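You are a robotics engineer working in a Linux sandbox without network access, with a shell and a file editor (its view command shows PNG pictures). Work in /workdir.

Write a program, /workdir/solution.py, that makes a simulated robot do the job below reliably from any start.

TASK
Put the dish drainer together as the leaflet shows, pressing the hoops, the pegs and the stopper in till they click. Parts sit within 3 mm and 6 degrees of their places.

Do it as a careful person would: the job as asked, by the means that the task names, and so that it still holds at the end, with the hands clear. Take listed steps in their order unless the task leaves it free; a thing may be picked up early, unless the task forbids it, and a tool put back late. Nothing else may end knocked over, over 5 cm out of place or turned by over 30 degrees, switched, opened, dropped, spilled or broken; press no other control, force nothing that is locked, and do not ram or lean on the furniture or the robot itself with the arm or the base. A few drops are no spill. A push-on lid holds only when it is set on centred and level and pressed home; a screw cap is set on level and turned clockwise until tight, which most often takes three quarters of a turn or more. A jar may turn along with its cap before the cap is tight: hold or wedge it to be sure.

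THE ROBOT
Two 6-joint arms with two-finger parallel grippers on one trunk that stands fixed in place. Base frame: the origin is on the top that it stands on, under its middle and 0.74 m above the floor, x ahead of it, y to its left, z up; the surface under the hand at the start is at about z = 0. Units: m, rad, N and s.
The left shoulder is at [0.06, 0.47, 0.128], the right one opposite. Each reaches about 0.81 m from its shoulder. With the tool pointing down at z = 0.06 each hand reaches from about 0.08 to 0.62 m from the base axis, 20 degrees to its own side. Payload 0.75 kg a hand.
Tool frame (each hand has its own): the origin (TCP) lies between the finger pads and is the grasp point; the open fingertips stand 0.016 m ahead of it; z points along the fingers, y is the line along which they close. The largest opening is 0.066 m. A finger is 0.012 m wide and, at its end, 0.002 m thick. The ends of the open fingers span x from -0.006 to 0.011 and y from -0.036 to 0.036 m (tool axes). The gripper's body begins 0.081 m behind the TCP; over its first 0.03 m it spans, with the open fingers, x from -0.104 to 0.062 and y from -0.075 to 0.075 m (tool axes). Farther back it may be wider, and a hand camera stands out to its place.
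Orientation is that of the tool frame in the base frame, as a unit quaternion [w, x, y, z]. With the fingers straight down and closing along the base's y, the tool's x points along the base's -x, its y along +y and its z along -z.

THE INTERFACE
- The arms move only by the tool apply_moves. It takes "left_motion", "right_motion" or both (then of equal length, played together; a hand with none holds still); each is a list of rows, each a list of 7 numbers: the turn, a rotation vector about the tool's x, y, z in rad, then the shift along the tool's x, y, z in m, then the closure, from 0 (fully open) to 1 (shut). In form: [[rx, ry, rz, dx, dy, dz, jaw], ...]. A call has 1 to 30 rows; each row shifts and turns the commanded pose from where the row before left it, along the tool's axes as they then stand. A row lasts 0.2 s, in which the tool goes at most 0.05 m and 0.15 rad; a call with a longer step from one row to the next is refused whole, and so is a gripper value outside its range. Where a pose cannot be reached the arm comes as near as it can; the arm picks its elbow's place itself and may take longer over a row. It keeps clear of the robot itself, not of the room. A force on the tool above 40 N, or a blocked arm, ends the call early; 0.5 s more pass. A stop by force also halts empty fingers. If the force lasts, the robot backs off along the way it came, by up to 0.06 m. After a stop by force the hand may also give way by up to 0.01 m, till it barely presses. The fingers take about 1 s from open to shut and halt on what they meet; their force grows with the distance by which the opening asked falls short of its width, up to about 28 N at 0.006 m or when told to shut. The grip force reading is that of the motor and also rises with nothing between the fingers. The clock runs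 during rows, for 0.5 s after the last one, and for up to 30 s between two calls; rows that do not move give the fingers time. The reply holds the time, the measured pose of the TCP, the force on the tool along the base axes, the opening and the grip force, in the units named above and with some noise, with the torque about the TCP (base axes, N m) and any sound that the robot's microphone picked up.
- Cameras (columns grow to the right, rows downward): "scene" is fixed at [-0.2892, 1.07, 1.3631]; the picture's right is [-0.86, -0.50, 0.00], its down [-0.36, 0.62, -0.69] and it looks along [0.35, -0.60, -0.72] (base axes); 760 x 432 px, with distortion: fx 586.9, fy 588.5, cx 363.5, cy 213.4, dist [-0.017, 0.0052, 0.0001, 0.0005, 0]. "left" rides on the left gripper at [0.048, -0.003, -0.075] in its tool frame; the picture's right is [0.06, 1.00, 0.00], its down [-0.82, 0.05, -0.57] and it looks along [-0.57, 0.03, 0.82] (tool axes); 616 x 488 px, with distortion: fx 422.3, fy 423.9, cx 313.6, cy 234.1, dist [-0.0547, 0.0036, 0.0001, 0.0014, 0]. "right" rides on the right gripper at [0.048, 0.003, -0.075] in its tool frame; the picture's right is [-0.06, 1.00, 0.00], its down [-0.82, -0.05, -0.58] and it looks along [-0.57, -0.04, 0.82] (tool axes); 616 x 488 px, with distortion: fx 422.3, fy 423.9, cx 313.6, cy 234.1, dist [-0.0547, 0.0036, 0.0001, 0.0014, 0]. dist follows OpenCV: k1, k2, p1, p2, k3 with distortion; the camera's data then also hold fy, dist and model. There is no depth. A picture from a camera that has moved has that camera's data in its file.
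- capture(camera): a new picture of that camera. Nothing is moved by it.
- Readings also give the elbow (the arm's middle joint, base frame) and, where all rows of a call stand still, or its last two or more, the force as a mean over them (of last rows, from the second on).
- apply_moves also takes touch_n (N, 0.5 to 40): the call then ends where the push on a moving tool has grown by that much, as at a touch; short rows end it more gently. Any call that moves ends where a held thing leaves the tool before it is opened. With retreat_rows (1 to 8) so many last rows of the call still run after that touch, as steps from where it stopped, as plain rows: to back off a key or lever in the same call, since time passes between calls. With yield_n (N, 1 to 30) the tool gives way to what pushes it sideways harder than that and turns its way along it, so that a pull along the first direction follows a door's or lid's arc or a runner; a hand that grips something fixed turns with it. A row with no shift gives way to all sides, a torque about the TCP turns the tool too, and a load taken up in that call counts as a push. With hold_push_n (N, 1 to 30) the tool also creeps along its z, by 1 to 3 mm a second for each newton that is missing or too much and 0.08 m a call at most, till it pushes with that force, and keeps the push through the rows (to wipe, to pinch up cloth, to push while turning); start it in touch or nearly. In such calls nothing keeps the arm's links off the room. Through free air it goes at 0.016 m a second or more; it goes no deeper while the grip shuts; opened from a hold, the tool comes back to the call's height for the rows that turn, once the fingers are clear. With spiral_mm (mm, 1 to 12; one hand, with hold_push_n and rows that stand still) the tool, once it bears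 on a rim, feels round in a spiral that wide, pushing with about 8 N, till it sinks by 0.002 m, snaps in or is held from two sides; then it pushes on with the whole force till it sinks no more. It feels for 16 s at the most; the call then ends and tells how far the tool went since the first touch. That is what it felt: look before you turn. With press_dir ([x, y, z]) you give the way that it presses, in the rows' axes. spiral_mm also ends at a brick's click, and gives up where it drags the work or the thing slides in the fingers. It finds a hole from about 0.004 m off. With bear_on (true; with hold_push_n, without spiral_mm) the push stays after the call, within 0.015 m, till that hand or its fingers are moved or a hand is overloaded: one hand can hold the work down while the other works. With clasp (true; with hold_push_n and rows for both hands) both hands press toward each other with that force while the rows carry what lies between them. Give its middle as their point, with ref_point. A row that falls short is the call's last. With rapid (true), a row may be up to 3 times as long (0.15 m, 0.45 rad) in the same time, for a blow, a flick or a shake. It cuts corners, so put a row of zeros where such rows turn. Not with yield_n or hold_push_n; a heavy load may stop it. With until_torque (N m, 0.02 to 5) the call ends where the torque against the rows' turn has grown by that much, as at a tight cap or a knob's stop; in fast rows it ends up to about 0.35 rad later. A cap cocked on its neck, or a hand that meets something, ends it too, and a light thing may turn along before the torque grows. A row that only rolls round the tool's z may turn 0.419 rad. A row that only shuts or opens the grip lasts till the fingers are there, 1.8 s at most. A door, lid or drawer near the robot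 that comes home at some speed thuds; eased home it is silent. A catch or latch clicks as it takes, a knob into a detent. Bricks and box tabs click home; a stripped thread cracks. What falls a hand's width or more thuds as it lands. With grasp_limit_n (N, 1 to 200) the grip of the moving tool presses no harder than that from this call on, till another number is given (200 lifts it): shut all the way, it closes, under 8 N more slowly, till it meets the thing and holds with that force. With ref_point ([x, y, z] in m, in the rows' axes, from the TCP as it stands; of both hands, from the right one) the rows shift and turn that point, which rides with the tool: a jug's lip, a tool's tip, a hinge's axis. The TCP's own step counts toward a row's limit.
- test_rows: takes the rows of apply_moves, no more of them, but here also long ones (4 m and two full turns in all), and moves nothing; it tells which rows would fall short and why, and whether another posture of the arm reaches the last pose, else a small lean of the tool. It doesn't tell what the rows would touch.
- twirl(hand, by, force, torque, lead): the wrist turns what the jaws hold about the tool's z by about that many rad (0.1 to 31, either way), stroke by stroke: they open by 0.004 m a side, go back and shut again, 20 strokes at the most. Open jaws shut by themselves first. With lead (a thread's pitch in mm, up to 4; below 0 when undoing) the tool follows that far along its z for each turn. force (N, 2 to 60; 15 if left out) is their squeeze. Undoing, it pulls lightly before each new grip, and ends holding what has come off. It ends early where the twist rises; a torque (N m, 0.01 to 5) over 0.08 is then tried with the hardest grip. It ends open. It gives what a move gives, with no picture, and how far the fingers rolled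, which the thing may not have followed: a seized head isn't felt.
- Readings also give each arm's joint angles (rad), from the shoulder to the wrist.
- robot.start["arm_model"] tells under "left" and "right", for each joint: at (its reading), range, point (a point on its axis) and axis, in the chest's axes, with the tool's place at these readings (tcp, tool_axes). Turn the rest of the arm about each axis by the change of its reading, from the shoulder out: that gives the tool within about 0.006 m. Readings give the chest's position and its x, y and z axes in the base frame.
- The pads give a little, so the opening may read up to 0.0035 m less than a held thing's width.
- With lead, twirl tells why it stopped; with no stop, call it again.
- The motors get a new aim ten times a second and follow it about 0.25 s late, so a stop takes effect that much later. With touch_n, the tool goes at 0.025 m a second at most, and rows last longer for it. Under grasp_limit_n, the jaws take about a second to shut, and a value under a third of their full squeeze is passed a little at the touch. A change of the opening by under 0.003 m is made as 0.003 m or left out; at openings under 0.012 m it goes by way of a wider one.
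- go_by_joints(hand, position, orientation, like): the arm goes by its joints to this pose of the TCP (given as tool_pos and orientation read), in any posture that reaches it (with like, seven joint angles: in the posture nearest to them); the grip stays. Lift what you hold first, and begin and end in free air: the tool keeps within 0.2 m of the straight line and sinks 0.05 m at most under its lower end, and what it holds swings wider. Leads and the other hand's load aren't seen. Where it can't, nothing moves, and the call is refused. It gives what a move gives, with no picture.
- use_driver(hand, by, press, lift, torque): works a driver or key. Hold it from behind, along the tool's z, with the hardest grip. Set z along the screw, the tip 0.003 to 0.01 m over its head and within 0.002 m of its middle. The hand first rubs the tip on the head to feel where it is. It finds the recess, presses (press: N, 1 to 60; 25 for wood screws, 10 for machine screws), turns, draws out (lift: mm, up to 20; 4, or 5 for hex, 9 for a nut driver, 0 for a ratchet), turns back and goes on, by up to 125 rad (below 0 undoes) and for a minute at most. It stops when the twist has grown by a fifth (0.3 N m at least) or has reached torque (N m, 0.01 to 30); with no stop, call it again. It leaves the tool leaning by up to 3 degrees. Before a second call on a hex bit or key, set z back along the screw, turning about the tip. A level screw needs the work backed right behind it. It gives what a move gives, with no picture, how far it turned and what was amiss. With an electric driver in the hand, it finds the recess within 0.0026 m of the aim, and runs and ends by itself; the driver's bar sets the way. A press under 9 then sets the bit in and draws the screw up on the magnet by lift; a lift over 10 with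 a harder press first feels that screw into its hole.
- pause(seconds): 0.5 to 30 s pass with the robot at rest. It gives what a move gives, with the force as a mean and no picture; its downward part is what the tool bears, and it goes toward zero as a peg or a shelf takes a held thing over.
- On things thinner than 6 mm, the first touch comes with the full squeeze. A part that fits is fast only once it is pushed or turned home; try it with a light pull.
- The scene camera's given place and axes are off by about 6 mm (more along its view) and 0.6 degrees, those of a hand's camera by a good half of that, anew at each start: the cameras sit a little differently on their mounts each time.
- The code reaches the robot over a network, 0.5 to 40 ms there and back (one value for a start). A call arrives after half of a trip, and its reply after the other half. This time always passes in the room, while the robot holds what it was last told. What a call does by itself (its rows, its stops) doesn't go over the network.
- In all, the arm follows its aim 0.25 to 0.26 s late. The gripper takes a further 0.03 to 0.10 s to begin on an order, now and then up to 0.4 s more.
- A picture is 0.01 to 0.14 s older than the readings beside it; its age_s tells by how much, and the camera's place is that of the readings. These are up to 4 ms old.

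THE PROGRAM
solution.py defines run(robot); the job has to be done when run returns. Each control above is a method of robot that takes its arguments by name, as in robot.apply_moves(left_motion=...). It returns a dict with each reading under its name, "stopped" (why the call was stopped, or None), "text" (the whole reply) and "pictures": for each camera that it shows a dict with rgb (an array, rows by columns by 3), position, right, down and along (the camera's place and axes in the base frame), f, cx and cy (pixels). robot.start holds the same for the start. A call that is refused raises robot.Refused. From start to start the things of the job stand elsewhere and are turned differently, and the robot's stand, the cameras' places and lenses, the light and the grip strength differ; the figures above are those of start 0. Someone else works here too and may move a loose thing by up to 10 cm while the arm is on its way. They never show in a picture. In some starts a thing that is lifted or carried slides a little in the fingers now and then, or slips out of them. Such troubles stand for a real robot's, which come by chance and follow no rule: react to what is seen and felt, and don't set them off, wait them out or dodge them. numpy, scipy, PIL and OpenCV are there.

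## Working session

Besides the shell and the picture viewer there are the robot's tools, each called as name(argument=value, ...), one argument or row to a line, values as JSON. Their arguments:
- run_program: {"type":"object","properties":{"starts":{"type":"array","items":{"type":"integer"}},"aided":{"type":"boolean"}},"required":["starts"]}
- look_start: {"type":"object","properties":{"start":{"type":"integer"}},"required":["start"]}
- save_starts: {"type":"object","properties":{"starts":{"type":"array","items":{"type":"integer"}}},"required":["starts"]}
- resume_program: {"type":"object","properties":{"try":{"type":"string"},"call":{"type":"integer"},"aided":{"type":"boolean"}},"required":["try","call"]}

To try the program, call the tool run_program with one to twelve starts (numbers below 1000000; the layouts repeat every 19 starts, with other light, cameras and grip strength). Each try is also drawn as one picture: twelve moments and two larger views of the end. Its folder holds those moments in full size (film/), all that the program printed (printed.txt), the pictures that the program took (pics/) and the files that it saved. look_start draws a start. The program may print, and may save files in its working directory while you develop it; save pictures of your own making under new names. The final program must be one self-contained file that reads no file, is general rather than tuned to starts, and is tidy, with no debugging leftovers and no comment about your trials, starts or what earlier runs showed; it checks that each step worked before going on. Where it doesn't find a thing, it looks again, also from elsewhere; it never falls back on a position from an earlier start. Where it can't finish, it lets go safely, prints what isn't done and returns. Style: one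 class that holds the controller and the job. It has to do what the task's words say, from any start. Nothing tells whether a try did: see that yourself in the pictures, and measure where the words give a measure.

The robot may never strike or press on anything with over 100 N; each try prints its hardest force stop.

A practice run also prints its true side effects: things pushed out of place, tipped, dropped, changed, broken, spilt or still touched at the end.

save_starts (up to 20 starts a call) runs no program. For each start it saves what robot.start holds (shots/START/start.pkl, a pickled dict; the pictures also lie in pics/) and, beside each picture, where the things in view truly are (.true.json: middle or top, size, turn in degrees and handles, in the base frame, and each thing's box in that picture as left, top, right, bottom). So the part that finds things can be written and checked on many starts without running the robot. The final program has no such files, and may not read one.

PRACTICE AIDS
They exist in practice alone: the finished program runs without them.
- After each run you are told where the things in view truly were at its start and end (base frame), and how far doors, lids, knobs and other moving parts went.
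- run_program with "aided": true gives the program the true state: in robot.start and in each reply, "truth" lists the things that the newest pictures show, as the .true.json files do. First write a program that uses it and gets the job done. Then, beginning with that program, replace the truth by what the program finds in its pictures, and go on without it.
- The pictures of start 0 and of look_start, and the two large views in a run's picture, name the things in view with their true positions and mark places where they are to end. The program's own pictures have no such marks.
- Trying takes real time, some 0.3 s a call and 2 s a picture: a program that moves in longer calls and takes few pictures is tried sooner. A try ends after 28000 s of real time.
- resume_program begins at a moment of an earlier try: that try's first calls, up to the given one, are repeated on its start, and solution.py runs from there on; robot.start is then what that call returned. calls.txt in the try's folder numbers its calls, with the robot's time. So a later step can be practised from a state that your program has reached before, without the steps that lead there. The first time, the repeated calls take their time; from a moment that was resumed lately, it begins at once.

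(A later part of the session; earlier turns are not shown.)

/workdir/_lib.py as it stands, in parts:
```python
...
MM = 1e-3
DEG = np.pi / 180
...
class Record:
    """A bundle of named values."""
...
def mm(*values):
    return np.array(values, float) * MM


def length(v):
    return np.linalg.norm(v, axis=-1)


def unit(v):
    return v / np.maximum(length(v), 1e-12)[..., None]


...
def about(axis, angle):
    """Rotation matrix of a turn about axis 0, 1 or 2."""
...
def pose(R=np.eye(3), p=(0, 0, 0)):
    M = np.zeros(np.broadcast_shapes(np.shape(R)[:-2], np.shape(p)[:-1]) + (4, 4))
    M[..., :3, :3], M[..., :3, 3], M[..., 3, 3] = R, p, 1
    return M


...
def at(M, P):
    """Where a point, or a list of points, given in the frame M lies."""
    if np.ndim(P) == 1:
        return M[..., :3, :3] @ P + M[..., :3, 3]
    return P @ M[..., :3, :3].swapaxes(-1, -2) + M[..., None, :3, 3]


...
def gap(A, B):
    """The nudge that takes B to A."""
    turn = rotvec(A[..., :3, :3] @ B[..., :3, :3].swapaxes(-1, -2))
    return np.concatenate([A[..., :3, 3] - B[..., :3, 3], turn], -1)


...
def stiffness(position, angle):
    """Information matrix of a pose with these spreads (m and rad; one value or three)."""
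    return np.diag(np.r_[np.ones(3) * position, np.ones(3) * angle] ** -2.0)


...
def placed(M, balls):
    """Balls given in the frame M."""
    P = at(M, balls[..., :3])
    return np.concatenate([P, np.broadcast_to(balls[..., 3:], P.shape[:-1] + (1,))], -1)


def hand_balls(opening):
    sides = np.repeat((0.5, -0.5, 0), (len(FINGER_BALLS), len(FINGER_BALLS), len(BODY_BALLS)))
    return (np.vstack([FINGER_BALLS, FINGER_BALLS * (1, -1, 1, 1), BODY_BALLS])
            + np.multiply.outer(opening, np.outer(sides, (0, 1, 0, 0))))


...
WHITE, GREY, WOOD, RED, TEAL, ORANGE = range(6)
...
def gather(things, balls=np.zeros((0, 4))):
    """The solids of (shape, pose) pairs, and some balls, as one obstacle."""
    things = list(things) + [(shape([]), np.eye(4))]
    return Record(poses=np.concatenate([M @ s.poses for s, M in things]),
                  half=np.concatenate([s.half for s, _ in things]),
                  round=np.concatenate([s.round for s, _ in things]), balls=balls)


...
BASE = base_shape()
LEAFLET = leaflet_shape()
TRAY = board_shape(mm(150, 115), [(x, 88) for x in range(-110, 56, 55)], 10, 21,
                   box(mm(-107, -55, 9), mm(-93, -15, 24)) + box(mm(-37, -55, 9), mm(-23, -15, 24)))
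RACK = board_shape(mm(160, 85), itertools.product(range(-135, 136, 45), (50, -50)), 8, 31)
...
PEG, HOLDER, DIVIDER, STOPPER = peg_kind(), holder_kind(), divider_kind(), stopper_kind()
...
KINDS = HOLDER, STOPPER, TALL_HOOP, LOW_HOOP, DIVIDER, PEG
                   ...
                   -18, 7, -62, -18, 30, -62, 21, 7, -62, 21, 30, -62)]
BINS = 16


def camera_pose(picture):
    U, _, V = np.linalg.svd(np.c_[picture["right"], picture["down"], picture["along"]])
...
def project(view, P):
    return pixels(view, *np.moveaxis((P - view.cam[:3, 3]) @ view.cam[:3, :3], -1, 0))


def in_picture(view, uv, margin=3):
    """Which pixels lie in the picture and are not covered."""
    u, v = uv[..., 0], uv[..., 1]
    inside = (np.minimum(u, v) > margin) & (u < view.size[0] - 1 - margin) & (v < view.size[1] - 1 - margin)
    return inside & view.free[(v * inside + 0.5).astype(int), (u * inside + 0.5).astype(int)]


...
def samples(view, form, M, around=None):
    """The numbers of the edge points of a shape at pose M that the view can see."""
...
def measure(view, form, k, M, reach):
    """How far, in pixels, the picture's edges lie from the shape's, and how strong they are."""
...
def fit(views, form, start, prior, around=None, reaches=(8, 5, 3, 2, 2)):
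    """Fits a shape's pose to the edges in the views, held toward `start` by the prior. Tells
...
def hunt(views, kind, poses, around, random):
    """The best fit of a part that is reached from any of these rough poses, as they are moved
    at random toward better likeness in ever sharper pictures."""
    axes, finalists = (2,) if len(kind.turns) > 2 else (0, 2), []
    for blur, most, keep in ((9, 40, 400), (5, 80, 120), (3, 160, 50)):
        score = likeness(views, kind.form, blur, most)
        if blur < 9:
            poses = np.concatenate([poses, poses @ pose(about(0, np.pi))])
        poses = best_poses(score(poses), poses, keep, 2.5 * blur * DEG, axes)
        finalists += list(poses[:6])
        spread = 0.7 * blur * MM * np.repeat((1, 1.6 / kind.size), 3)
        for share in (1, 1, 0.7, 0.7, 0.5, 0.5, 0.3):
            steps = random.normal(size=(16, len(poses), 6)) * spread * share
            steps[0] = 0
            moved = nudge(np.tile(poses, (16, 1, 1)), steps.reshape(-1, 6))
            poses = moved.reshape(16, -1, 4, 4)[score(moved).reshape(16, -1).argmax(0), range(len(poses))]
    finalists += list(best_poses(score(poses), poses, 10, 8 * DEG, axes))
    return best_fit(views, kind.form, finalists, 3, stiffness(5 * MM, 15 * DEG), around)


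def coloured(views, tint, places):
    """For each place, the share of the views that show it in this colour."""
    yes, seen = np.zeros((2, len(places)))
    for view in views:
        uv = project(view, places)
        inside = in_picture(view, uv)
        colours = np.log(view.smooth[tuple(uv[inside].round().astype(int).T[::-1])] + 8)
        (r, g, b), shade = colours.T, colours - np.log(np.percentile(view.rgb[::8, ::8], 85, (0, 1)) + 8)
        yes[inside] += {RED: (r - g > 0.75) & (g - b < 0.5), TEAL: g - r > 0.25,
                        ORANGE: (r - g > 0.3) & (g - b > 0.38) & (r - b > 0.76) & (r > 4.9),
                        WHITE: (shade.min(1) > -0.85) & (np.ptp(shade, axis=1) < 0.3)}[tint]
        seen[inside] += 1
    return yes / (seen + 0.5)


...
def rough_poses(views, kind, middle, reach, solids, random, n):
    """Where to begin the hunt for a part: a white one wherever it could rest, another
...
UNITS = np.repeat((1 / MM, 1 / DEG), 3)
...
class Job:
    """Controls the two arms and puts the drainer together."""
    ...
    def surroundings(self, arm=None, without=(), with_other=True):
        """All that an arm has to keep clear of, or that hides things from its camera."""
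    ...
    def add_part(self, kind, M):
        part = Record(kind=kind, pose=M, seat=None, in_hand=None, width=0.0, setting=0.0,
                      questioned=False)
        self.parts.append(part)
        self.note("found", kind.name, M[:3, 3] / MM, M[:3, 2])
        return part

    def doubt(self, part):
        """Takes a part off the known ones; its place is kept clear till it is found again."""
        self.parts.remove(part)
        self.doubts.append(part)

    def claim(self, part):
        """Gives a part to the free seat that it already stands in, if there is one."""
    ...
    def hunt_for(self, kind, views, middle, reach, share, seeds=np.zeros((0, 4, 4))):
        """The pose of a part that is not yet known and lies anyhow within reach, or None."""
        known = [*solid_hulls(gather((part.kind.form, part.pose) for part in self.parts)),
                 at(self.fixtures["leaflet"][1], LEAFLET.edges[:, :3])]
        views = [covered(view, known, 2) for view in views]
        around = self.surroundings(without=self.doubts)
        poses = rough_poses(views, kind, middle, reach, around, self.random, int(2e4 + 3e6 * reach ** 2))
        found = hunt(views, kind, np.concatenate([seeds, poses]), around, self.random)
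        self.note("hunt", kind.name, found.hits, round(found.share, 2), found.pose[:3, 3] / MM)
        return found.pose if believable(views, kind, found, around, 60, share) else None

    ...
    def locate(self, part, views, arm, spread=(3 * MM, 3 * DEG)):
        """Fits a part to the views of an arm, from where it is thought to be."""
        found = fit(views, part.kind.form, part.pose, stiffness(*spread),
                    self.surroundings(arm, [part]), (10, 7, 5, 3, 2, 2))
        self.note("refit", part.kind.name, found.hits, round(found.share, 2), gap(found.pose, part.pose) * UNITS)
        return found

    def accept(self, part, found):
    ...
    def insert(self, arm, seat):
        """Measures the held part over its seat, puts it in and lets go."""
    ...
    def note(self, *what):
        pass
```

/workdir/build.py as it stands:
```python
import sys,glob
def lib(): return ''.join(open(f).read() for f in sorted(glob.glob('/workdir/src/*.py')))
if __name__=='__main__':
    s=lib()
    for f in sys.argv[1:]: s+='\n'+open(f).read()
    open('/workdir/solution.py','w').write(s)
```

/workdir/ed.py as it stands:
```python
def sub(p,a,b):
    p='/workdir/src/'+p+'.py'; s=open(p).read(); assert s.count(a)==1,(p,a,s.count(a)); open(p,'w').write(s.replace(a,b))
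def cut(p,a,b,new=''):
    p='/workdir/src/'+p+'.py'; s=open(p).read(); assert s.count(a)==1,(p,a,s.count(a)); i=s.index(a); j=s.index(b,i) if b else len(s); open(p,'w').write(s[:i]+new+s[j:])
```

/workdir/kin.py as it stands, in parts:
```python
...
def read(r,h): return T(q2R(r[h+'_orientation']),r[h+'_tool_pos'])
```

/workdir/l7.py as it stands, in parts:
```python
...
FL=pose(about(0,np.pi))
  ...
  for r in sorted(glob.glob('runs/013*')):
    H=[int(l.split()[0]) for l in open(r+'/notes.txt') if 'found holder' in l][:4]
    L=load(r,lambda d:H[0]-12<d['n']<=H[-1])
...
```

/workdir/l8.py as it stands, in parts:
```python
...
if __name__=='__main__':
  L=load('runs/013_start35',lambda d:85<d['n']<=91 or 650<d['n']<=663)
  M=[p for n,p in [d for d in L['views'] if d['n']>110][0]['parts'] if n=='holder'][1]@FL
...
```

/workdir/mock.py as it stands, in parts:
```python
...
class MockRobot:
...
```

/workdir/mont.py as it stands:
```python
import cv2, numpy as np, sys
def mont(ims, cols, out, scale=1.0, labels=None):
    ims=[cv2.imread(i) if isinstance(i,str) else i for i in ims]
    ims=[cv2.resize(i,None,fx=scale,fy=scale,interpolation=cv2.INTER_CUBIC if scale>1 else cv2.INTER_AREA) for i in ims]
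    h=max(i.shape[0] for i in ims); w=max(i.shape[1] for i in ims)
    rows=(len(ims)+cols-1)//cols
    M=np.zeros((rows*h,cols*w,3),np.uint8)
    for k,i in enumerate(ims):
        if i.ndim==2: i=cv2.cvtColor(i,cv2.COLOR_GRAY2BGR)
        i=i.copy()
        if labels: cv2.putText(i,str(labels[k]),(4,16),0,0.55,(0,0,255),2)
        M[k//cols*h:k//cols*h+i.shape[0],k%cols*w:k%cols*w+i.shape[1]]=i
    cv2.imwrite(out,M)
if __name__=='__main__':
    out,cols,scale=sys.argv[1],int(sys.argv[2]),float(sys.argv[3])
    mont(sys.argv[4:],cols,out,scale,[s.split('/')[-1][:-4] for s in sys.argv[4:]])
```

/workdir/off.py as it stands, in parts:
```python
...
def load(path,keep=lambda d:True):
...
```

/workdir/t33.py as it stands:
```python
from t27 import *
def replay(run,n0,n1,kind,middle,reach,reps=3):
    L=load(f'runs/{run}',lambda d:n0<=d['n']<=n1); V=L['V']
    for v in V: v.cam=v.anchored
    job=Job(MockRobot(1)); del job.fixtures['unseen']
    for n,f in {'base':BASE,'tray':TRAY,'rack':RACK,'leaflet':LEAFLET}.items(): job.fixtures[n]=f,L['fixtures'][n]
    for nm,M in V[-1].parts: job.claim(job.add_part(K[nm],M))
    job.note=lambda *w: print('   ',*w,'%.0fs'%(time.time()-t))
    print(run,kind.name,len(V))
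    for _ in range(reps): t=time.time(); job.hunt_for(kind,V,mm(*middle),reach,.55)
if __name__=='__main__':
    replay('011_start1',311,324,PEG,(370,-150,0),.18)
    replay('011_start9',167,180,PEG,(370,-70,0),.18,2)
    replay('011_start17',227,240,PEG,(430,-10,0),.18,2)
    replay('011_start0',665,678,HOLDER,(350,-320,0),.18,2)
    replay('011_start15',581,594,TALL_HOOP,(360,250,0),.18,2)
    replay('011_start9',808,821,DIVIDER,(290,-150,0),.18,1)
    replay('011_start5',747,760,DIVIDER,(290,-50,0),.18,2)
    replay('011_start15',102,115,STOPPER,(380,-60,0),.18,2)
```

View /workdir/v/x.png

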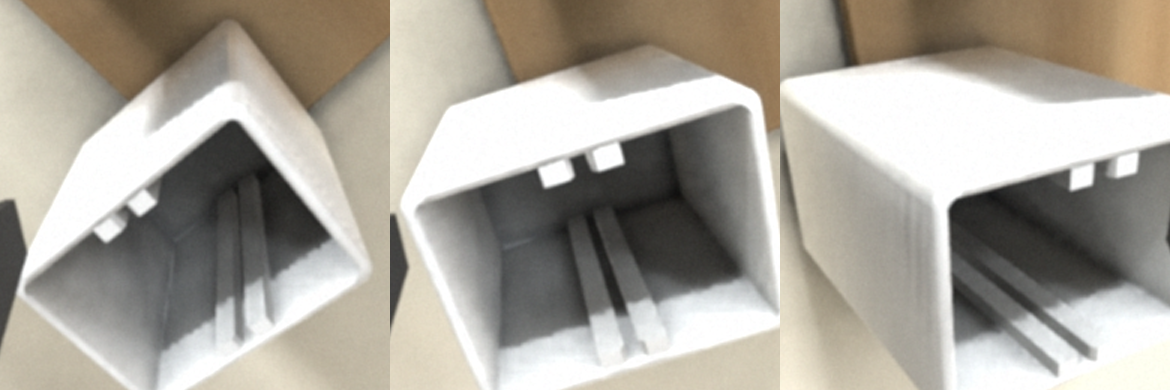

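```bash
cd /workdir && cat > l9.py <<'E'
from l7 import *
def ev(v,M,around=None):
    k=samples(v,HOLDER.form,M,around); k=k[inner[k]]
    if len(k)<15: return None
    s=measure(v,HOLDER.form,k,M,2)[1]; return [(s>t).mean() for t in (3,5,8)]
K={k.name:k for k in KINDS}
O=[];C=[]
for r in sorted(glob.glob('runs/013*')):
    L=pickle.load(open(r+'/log.pkl','rb')); ns=set()
    for d in L['views']:
        if any(h and h[0]=='holder' for h in d['held']) or 66<d['n']<95: ns.add(d['n'])
    L=load(r,lambda d:d['n'] in ns)
    for v in L['V']:
        v.cam=v.anchored; o=int(v.hand=='left')
        for n,M in v.parts:
            if n!='holder': continue
            around=gather([(K[a].form,b) for a,b in v.parts if b is not M],placed(v.tools[o],hand_balls(v.openings[o])))
            closed=r.endswith('35') and 625<v.n<650
            if not closed and M[2,2]<-.9: M=M@FL
            f=max((fit([v],HOLDER.form,M@X,stiffness(2*MM,2*DEG),around) for X in (np.eye(4),FL)),key=lambda f:f.merit)
            if f.share<.6 or f.hits<25: continue
            M=f.pose if f.pose[:3,2]@M[:3,2]>0 else f.pose@FL
            e=ev(v,M,around)
            if e: (C if closed else O).append(e)
            e=ev(v,M@FL,around)
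            if e: (O if closed else C).append(e)
print(len(O),np.percentile(O,(0,2,10,50),0).T); print(len(C),np.percentile(C,(50,90,100),0).T)
E
python3 l9.py
```

```text
60 228 24
169 [[0.63 0.69 0.82 0.93]
 [0.63 0.67 0.77 0.91]
 [0.56 0.6  0.67 0.85]]
11 [[0.18 0.9  0.93]
 [0.15 0.9  0.93]
 [0.02 0.83 0.9 ]]
```

```bash
cd /workdir && cat > /tmp/e1.py <<'E'
from ed import *
sub('d_vision','BINS = 16\n','''BINS = 16
END_FOR_END = pose(about(0, np.pi))
MOUTH = np.flatnonzero(length(HOLDER.form.edges[:, 9:12]) == 0)
''')
sub('d_vision','poses @ pose(about(0, np.pi))])','poses @ END_FOR_END])')
sub('d_vision','def coloured(views','''def mouth_evidence(views, M, around):
    """How well the views bear out the mouth of a holder at pose M; a plain face counts against."""
    seen = [(view, np.intersect1d(samples(view, HOLDER.form, M, around), MOUTH)) for view in views]
    return sum(np.sum((measure(view, HOLDER.form, k, M, 2)[1] > 8) - 0.3) for view, k in seen if len(k))


def either_end(views, kind, found, around):
    """A holder's outline is the same end for end, so its fit is turned to where its mouth shows."""
    if kind is not HOLDER:
        return found
    other = fit(views, kind.form, found.pose @ END_FOR_END, stiffness(MM, DEG), around, (3, 2, 2))
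    turned = mouth_evidence(views, other.pose, around) > mouth_evidence(views, found.pose, around) + 5
    better = other if other.merit > found.merit else found
    return Record(**{**vars(better), "pose": other.pose if turned else found.pose})


def coloured(views''')
sub('g_find','''around, self.random)
        self.note("hunt"''','''around, self.random)
        found = either_end(views, kind, found, around)
        self.note("hunt"''')
sub('g_find','''        found = fit(views, part.kind.form, part.pose, stiffness(*spread),
                    self.surroundings(arm, [part]), (10, 7, 5, 3, 2, 2))
''','''        around = self.surroundings(arm, [part])
        found = fit(views, part.kind.form, part.pose, stiffness(*spread), around, (10, 7, 5, 3, 2, 2))
''')
sub('g_find','''gap(found.pose, part.pose) * UNITS)
        return found
''','''gap(found.pose, part.pose) * UNITS)
        return found if part.seat else either_end(views, part.kind, found, around)
''')
E
python3 -c "import sys; sys.path.insert(0,'.'); exec(open('/tmp/e1.py').read())"; cat t35.py; cat t27.py | head -40
```

```text
from t33 import *
# survey replay: hunts for the holders and the stopper in the tray views, against the poses that were confirmed later
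for run in sys.argv[1:]:
    N=open(f'runs/{run}/notes.txt').read().split('\n'); g=lambda w:int([l for l in N if w in l][-1 if 'board' in w else 0].split()[0])
    n0,n1,n2=g('board rack'),g('board tray'),g('=====')
    L=load(f'runs/{run}',lambda d:n0<d['n']<=n1); V=L['V']; later=[d for d in L['views'] if d['n']>n2][0]['parts']
    job=Job(MockRobot(1)); del job.fixtures['unseen']
    for n,f in {'base':BASE,'tray':TRAY,'rack':RACK,'leaflet':LEAFLET}.items(): job.fixtures[n]=f,L['fixtures'][n]
    job.fixtures['base']=BASE,[d for d in L['views'] if d['n']>n2][0]['base']
    for nm,M in later:
        if nm not in('holder','stopper'): job.add_part(K[nm],M)
    out=[]; t=time.time()
    for kind in(HOLDER,HOLDER,STOPPER):
        M=job.hunt_for(kind,V,MIDDLES['tray'],.23,.55)
        if M is None: out.append('NONE'); continue
        job.add_part(kind,M); e=min((length(P[:3,3]-M[:3,3])/MM,np.arccos(min(1,P[:3,2]@M[:3,2]))/DEG) for nm,P in later if nm==kind.name); out.append('%.1fmm %.0fdeg'%e)
    print(run,out,'%.0fs'%(time.time()-t),flush=True)
from t26 import *
from mock import MockRobot
def rebuild(run,name,pos,cls=Job):
    L,d,P=state(run,name,pos); job=cls(MockRobot(int(run.split('start')[1])%19))
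    del job.fixtures['unseen']
    F={'base':BASE,'tray':TRAY,'rack':RACK,'leaflet':LEAFLET}
    for n,f in F.items(): job.fixtures[n]=f,L['fixtures'][n]
    for nm,M in d['parts']:
        p=job.add_part(K[nm],M); job.claim(p)
        if M is P: part=p
    for a in job.arms: job.regain_aim(a)
    return job,part
if __name__=='__main__':
  for c in CASES:
    job,part=rebuild(*c[:3]); kind=part.kind; seat=[s for s in job.seats if s.kind is kind and not s.part][0]
    pr=job.prospects(part,seat); g=kind.grips; held=(part.pose@kind.turns)[:,None]@g.tools
    around=job.surroundings(without=[part])
    gaps=solid_gaps(around,placed(held,hand_balls(g.openings))).min(-1)
    print('==',c[0],kind.name,len(g.tools),'grips')
    H={a.hand:job.holding_costs(a,part,held,g.openings,LIFT) for a in job.arms}
    for i in np.argsort(-gaps,axis=None)[:5]:
        t,k=np.unravel_index(i,gaps.shape); print('  gap %.1f'%(gaps[t,k]/MM),job.tell(g,k),'hold',[round(H[h][t,k],1) for h in HANDS],'prosp',[round(pr[h][k],1) for h in HANDS])
```

```bash
cd /workdir && cat > l10.py <<'E'
from off import *
from mock import MockRobot
K={k.name:k for k in KINDS}
def replay(run,n,skip=()):
    N=[l for l in open(f'runs/{run}/notes.txt')]; prev=max(int(l.split()[0]) for l in N if int(l.split()[0])<n)
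    L=load(f'runs/{run}',lambda d:prev<d['n']<=n); V=L['V']
    job=Job(MockRobot(1)); del job.fixtures['unseen']
    for k,f in {'base':BASE,'tray':TRAY,'rack':RACK,'leaflet':LEAFLET}.items(): job.fixtures[k]=f,L['fixtures'][k]
    for v in V: v.cam=v.anchored
    for i,(nm,M) in enumerate(V[-1].parts):
        if i-len(V[-1].parts) not in skip: job.claim(job.add_part(K[nm],M))
    job.note=lambda *w: print(n,len(V),*w,flush=True)
    return job,V
if __name__=='__main__':
    job,V=replay('013_start35',91)
    p=[p for p in job.parts if p.kind is HOLDER and p.pose[0,3]>.5][0]; job.doubt(p)
    print(p.pose[:3,2],job.hunt_for(HOLDER,V,p.pose[:3,3],.03,.7,p.pose[None])[:3,2])
    for n in (663,673,743,752,971):
        job,V=replay('013_start35',n); t=time.time(); M=job.hunt_for(HOLDER,V,mm(190,-190,0),.18,.55); print(None if M is None else M[:3,2],'%.0fs'%(time.time()-t))
E
python3 l10.py
```

```text
91 1 hunt holder 54 1.0 [ 510.6  -368.28   57.82]Traceback (most recent call last):
  File "/workdir/l10.py", line 17, in <module>
    print(p.pose[:3,2],job.hunt_for(HOLDER,V,p.pose[:3,3],.03,.7,p.pose[None])[:3,2])
                       ~~~~~~~~~~~~~~~~~~~~~~~~~~~~~~~~~~~~~~~~~~~~~~~~~~~~~~~^^^^^^
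TypeError: 'NoneType' object is not subscriptable
```

```bash
cd /workdir && cat > /tmp/e1.py <<'E'
from ed import *
sub('d_vision','''    better = other if other.merit > found.merit else found
    return Record(**{**vars(better), "pose": other.pose if turned else found.pose})
''','''    marks = {key: max(vars(found)[key], vars(other)[key]) for key in ("shown", "hits", "share", "merit")}
    return Record(pose=other.pose if turned else found.pose, **marks)
''')
E
python3 -c "import sys; sys.path.insert(0,'.'); exec(open('/tmp/e1.py').read())"; sed -i "s/for l in N if int(l.split()\[0\])<n)/for l in N if int(l.split()[0])<n and 'anchor' not in l)/" l10.py; python3 l10.py
```

```text
91 3 hunt holder 250 0.94 [ 510.61 -368.16   57.71]
[-0.  0.  1.] [0. 0. 1.]
663 5 hunt holder 147 0.58 [236.96  -1.04  89.31]
[-0.31 -0.94 -0.09] 18s
673 5 hunt holder 148 0.66 [327.69 -60.87  74.84]
[-0.2  -0.59 -0.78] 12s
743 6 hunt holder 233 0.7 [ 161.66 -190.1    37.29]
[ 1.   -0.01 -0.  ] 18s
752 3 hunt holder 97 0.66 [ 251.57 -207.15   31.77]
[-0.06  1.   -0.05] 12s
971 6 hunt holder 72 0.8 [361.78 -33.96   3.97]
None 16s
```

```bash
cd /workdir && cat > l11.py <<'E'
from l10 import *
FACE=np.array([(27*s,y,z,s,0,0) for s in(1,-1) for y in(-22,0,22) for z in(-32,0,32)]+[(x,36*s,z,0,s,0) for s in(1,-1) for x in(-14,14) for z in(-32,0,32)]+[(x,y,-47,0,0,-1) for x in(-14,14) for y in(-20,20)],float)
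def faces(views,M):
    y=n=0
    for v in views:
        P=at(M,FACE[:,:3]*MM); k=np.sum(unit(v.cam[:3,3]-P)*(FACE[:,3:]@M[:3,:3].T),1)>0.2
        k&=in_picture(v,project(v,P)); y+=(coloured([v],WHITE,P[k])*1.5).sum(); n+=k.sum()
    return y/max(n,1)
def body(views,M): return coloured(views,WHITE,at(M,(HOLDER.patch+HOLDER.patch.mean(0))/2)).mean()
if __name__=='__main__':
  for r in sorted(glob.glob('runs/013*')):
    H=[int(l.split()[0]) for l in open(r+'/notes.txt') if 'found holder' in l][:4]
    L=load(r,lambda d:H[0]-14<d['n']<=H[-1]); out=[]
    for v in L['V']: v.cam=v.anchored
    far=[v for v in L['V'] if v.n<=H[0]]
    for (n,M),a,b in zip([p for p in [v for v in L['V'] if v.n>H[1]][0].parts if p[0]=='holder'],H[1:3],H[2:4]):
        near=[v for v in L['V'] if a<v.n<=b]
        out.append('far %.2f %.2f near %.2f %.2f'%(faces(far,M),body(far,M),faces(near,M),body(near,M)))
    print(r[9:],out)
  for n in (663,673,683,699,711,729,743,752,766):
    job,V=replay('013_start35',n); job.note=lambda *w:None
    mid=np.mean([v.cam[:3,3]-v.cam[:3,2]*(v.cam[2,3]-.05)/v.cam[2,2] for v in V],0)
    around=job.surroundings(); f=hunt(V,HOLDER,rough_poses(V,HOLDER,mid,.18,around,job.random,60000),around,job.random)
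    print(n,f.hits,round(f.share,2),f.pose[:3,3]/MM,'%.2f %.2f'%(faces(V,f.pose),body(V,f.pose)))
E
python3 l11.py
```

```text
start21 ['far 0.97 0.81 near 1.00 0.68', 'far 1.00 0.66 near 1.00 0.86']
start22 ['far 1.00 0.68 near 1.00 0.64', 'far 0.36 0.56 near 0.38 0.37']
start23 ['far 0.88 0.61 near 1.00 0.58', 'far 1.00 0.58 near 1.00 0.48']
start24 ['far 1.00 0.40 near 1.00 0.38', 'far 1.00 0.63 near 1.00 0.59']
start25 ['far 0.89 0.28 near 1.00 0.22', 'far 0.98 0.42 near 1.00 0.10']
start26 ['far 1.00 0.26 near 1.00 0.50', 'far 1.00 0.25 near 1.00 0.25']
start27 ['far 1.00 0.48 near 1.00 0.63', 'far 1.00 0.72 near 1.00 0.82']
start32 ['far 0.92 0.42 near 1.00 0.47', 'far 1.00 0.34 near 1.00 0.24']
start35 ['far 0.78 0.25 near 1.00 0.04', 'far 0.96 0.53 near 1.00 0.27']
start38 ['far 0.98 0.67 near 1.00 0.48', 'far 0.98 0.53 near 1.00 0.36']
663 164 0.57 [236.26  -1.02  92.16] 0.43 0.39
673 152 0.49 [ 243.47 -156.74   47.84] 0.76 0.85
683 190 0.6 [395.08 -57.54  44.  ] 0.54 0.45
699 143 0.53 [ 484.22 -332.92   -0.33] 0.00 0.00
711 189 0.53 [218.85 -21.56  77.76] 0.54 0.51
729 334 0.6 [ 260.15 -328.11   40.98] 0.12 0.04
743 206 0.49 [448.73  34.21  61.11] 0.90 0.83
752 87 0.56 [ 255.18 -206.1    47.06] 0.15 0.07
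766 82 0.82 [606.25  21.01  29.26] 0.80 0.46
```

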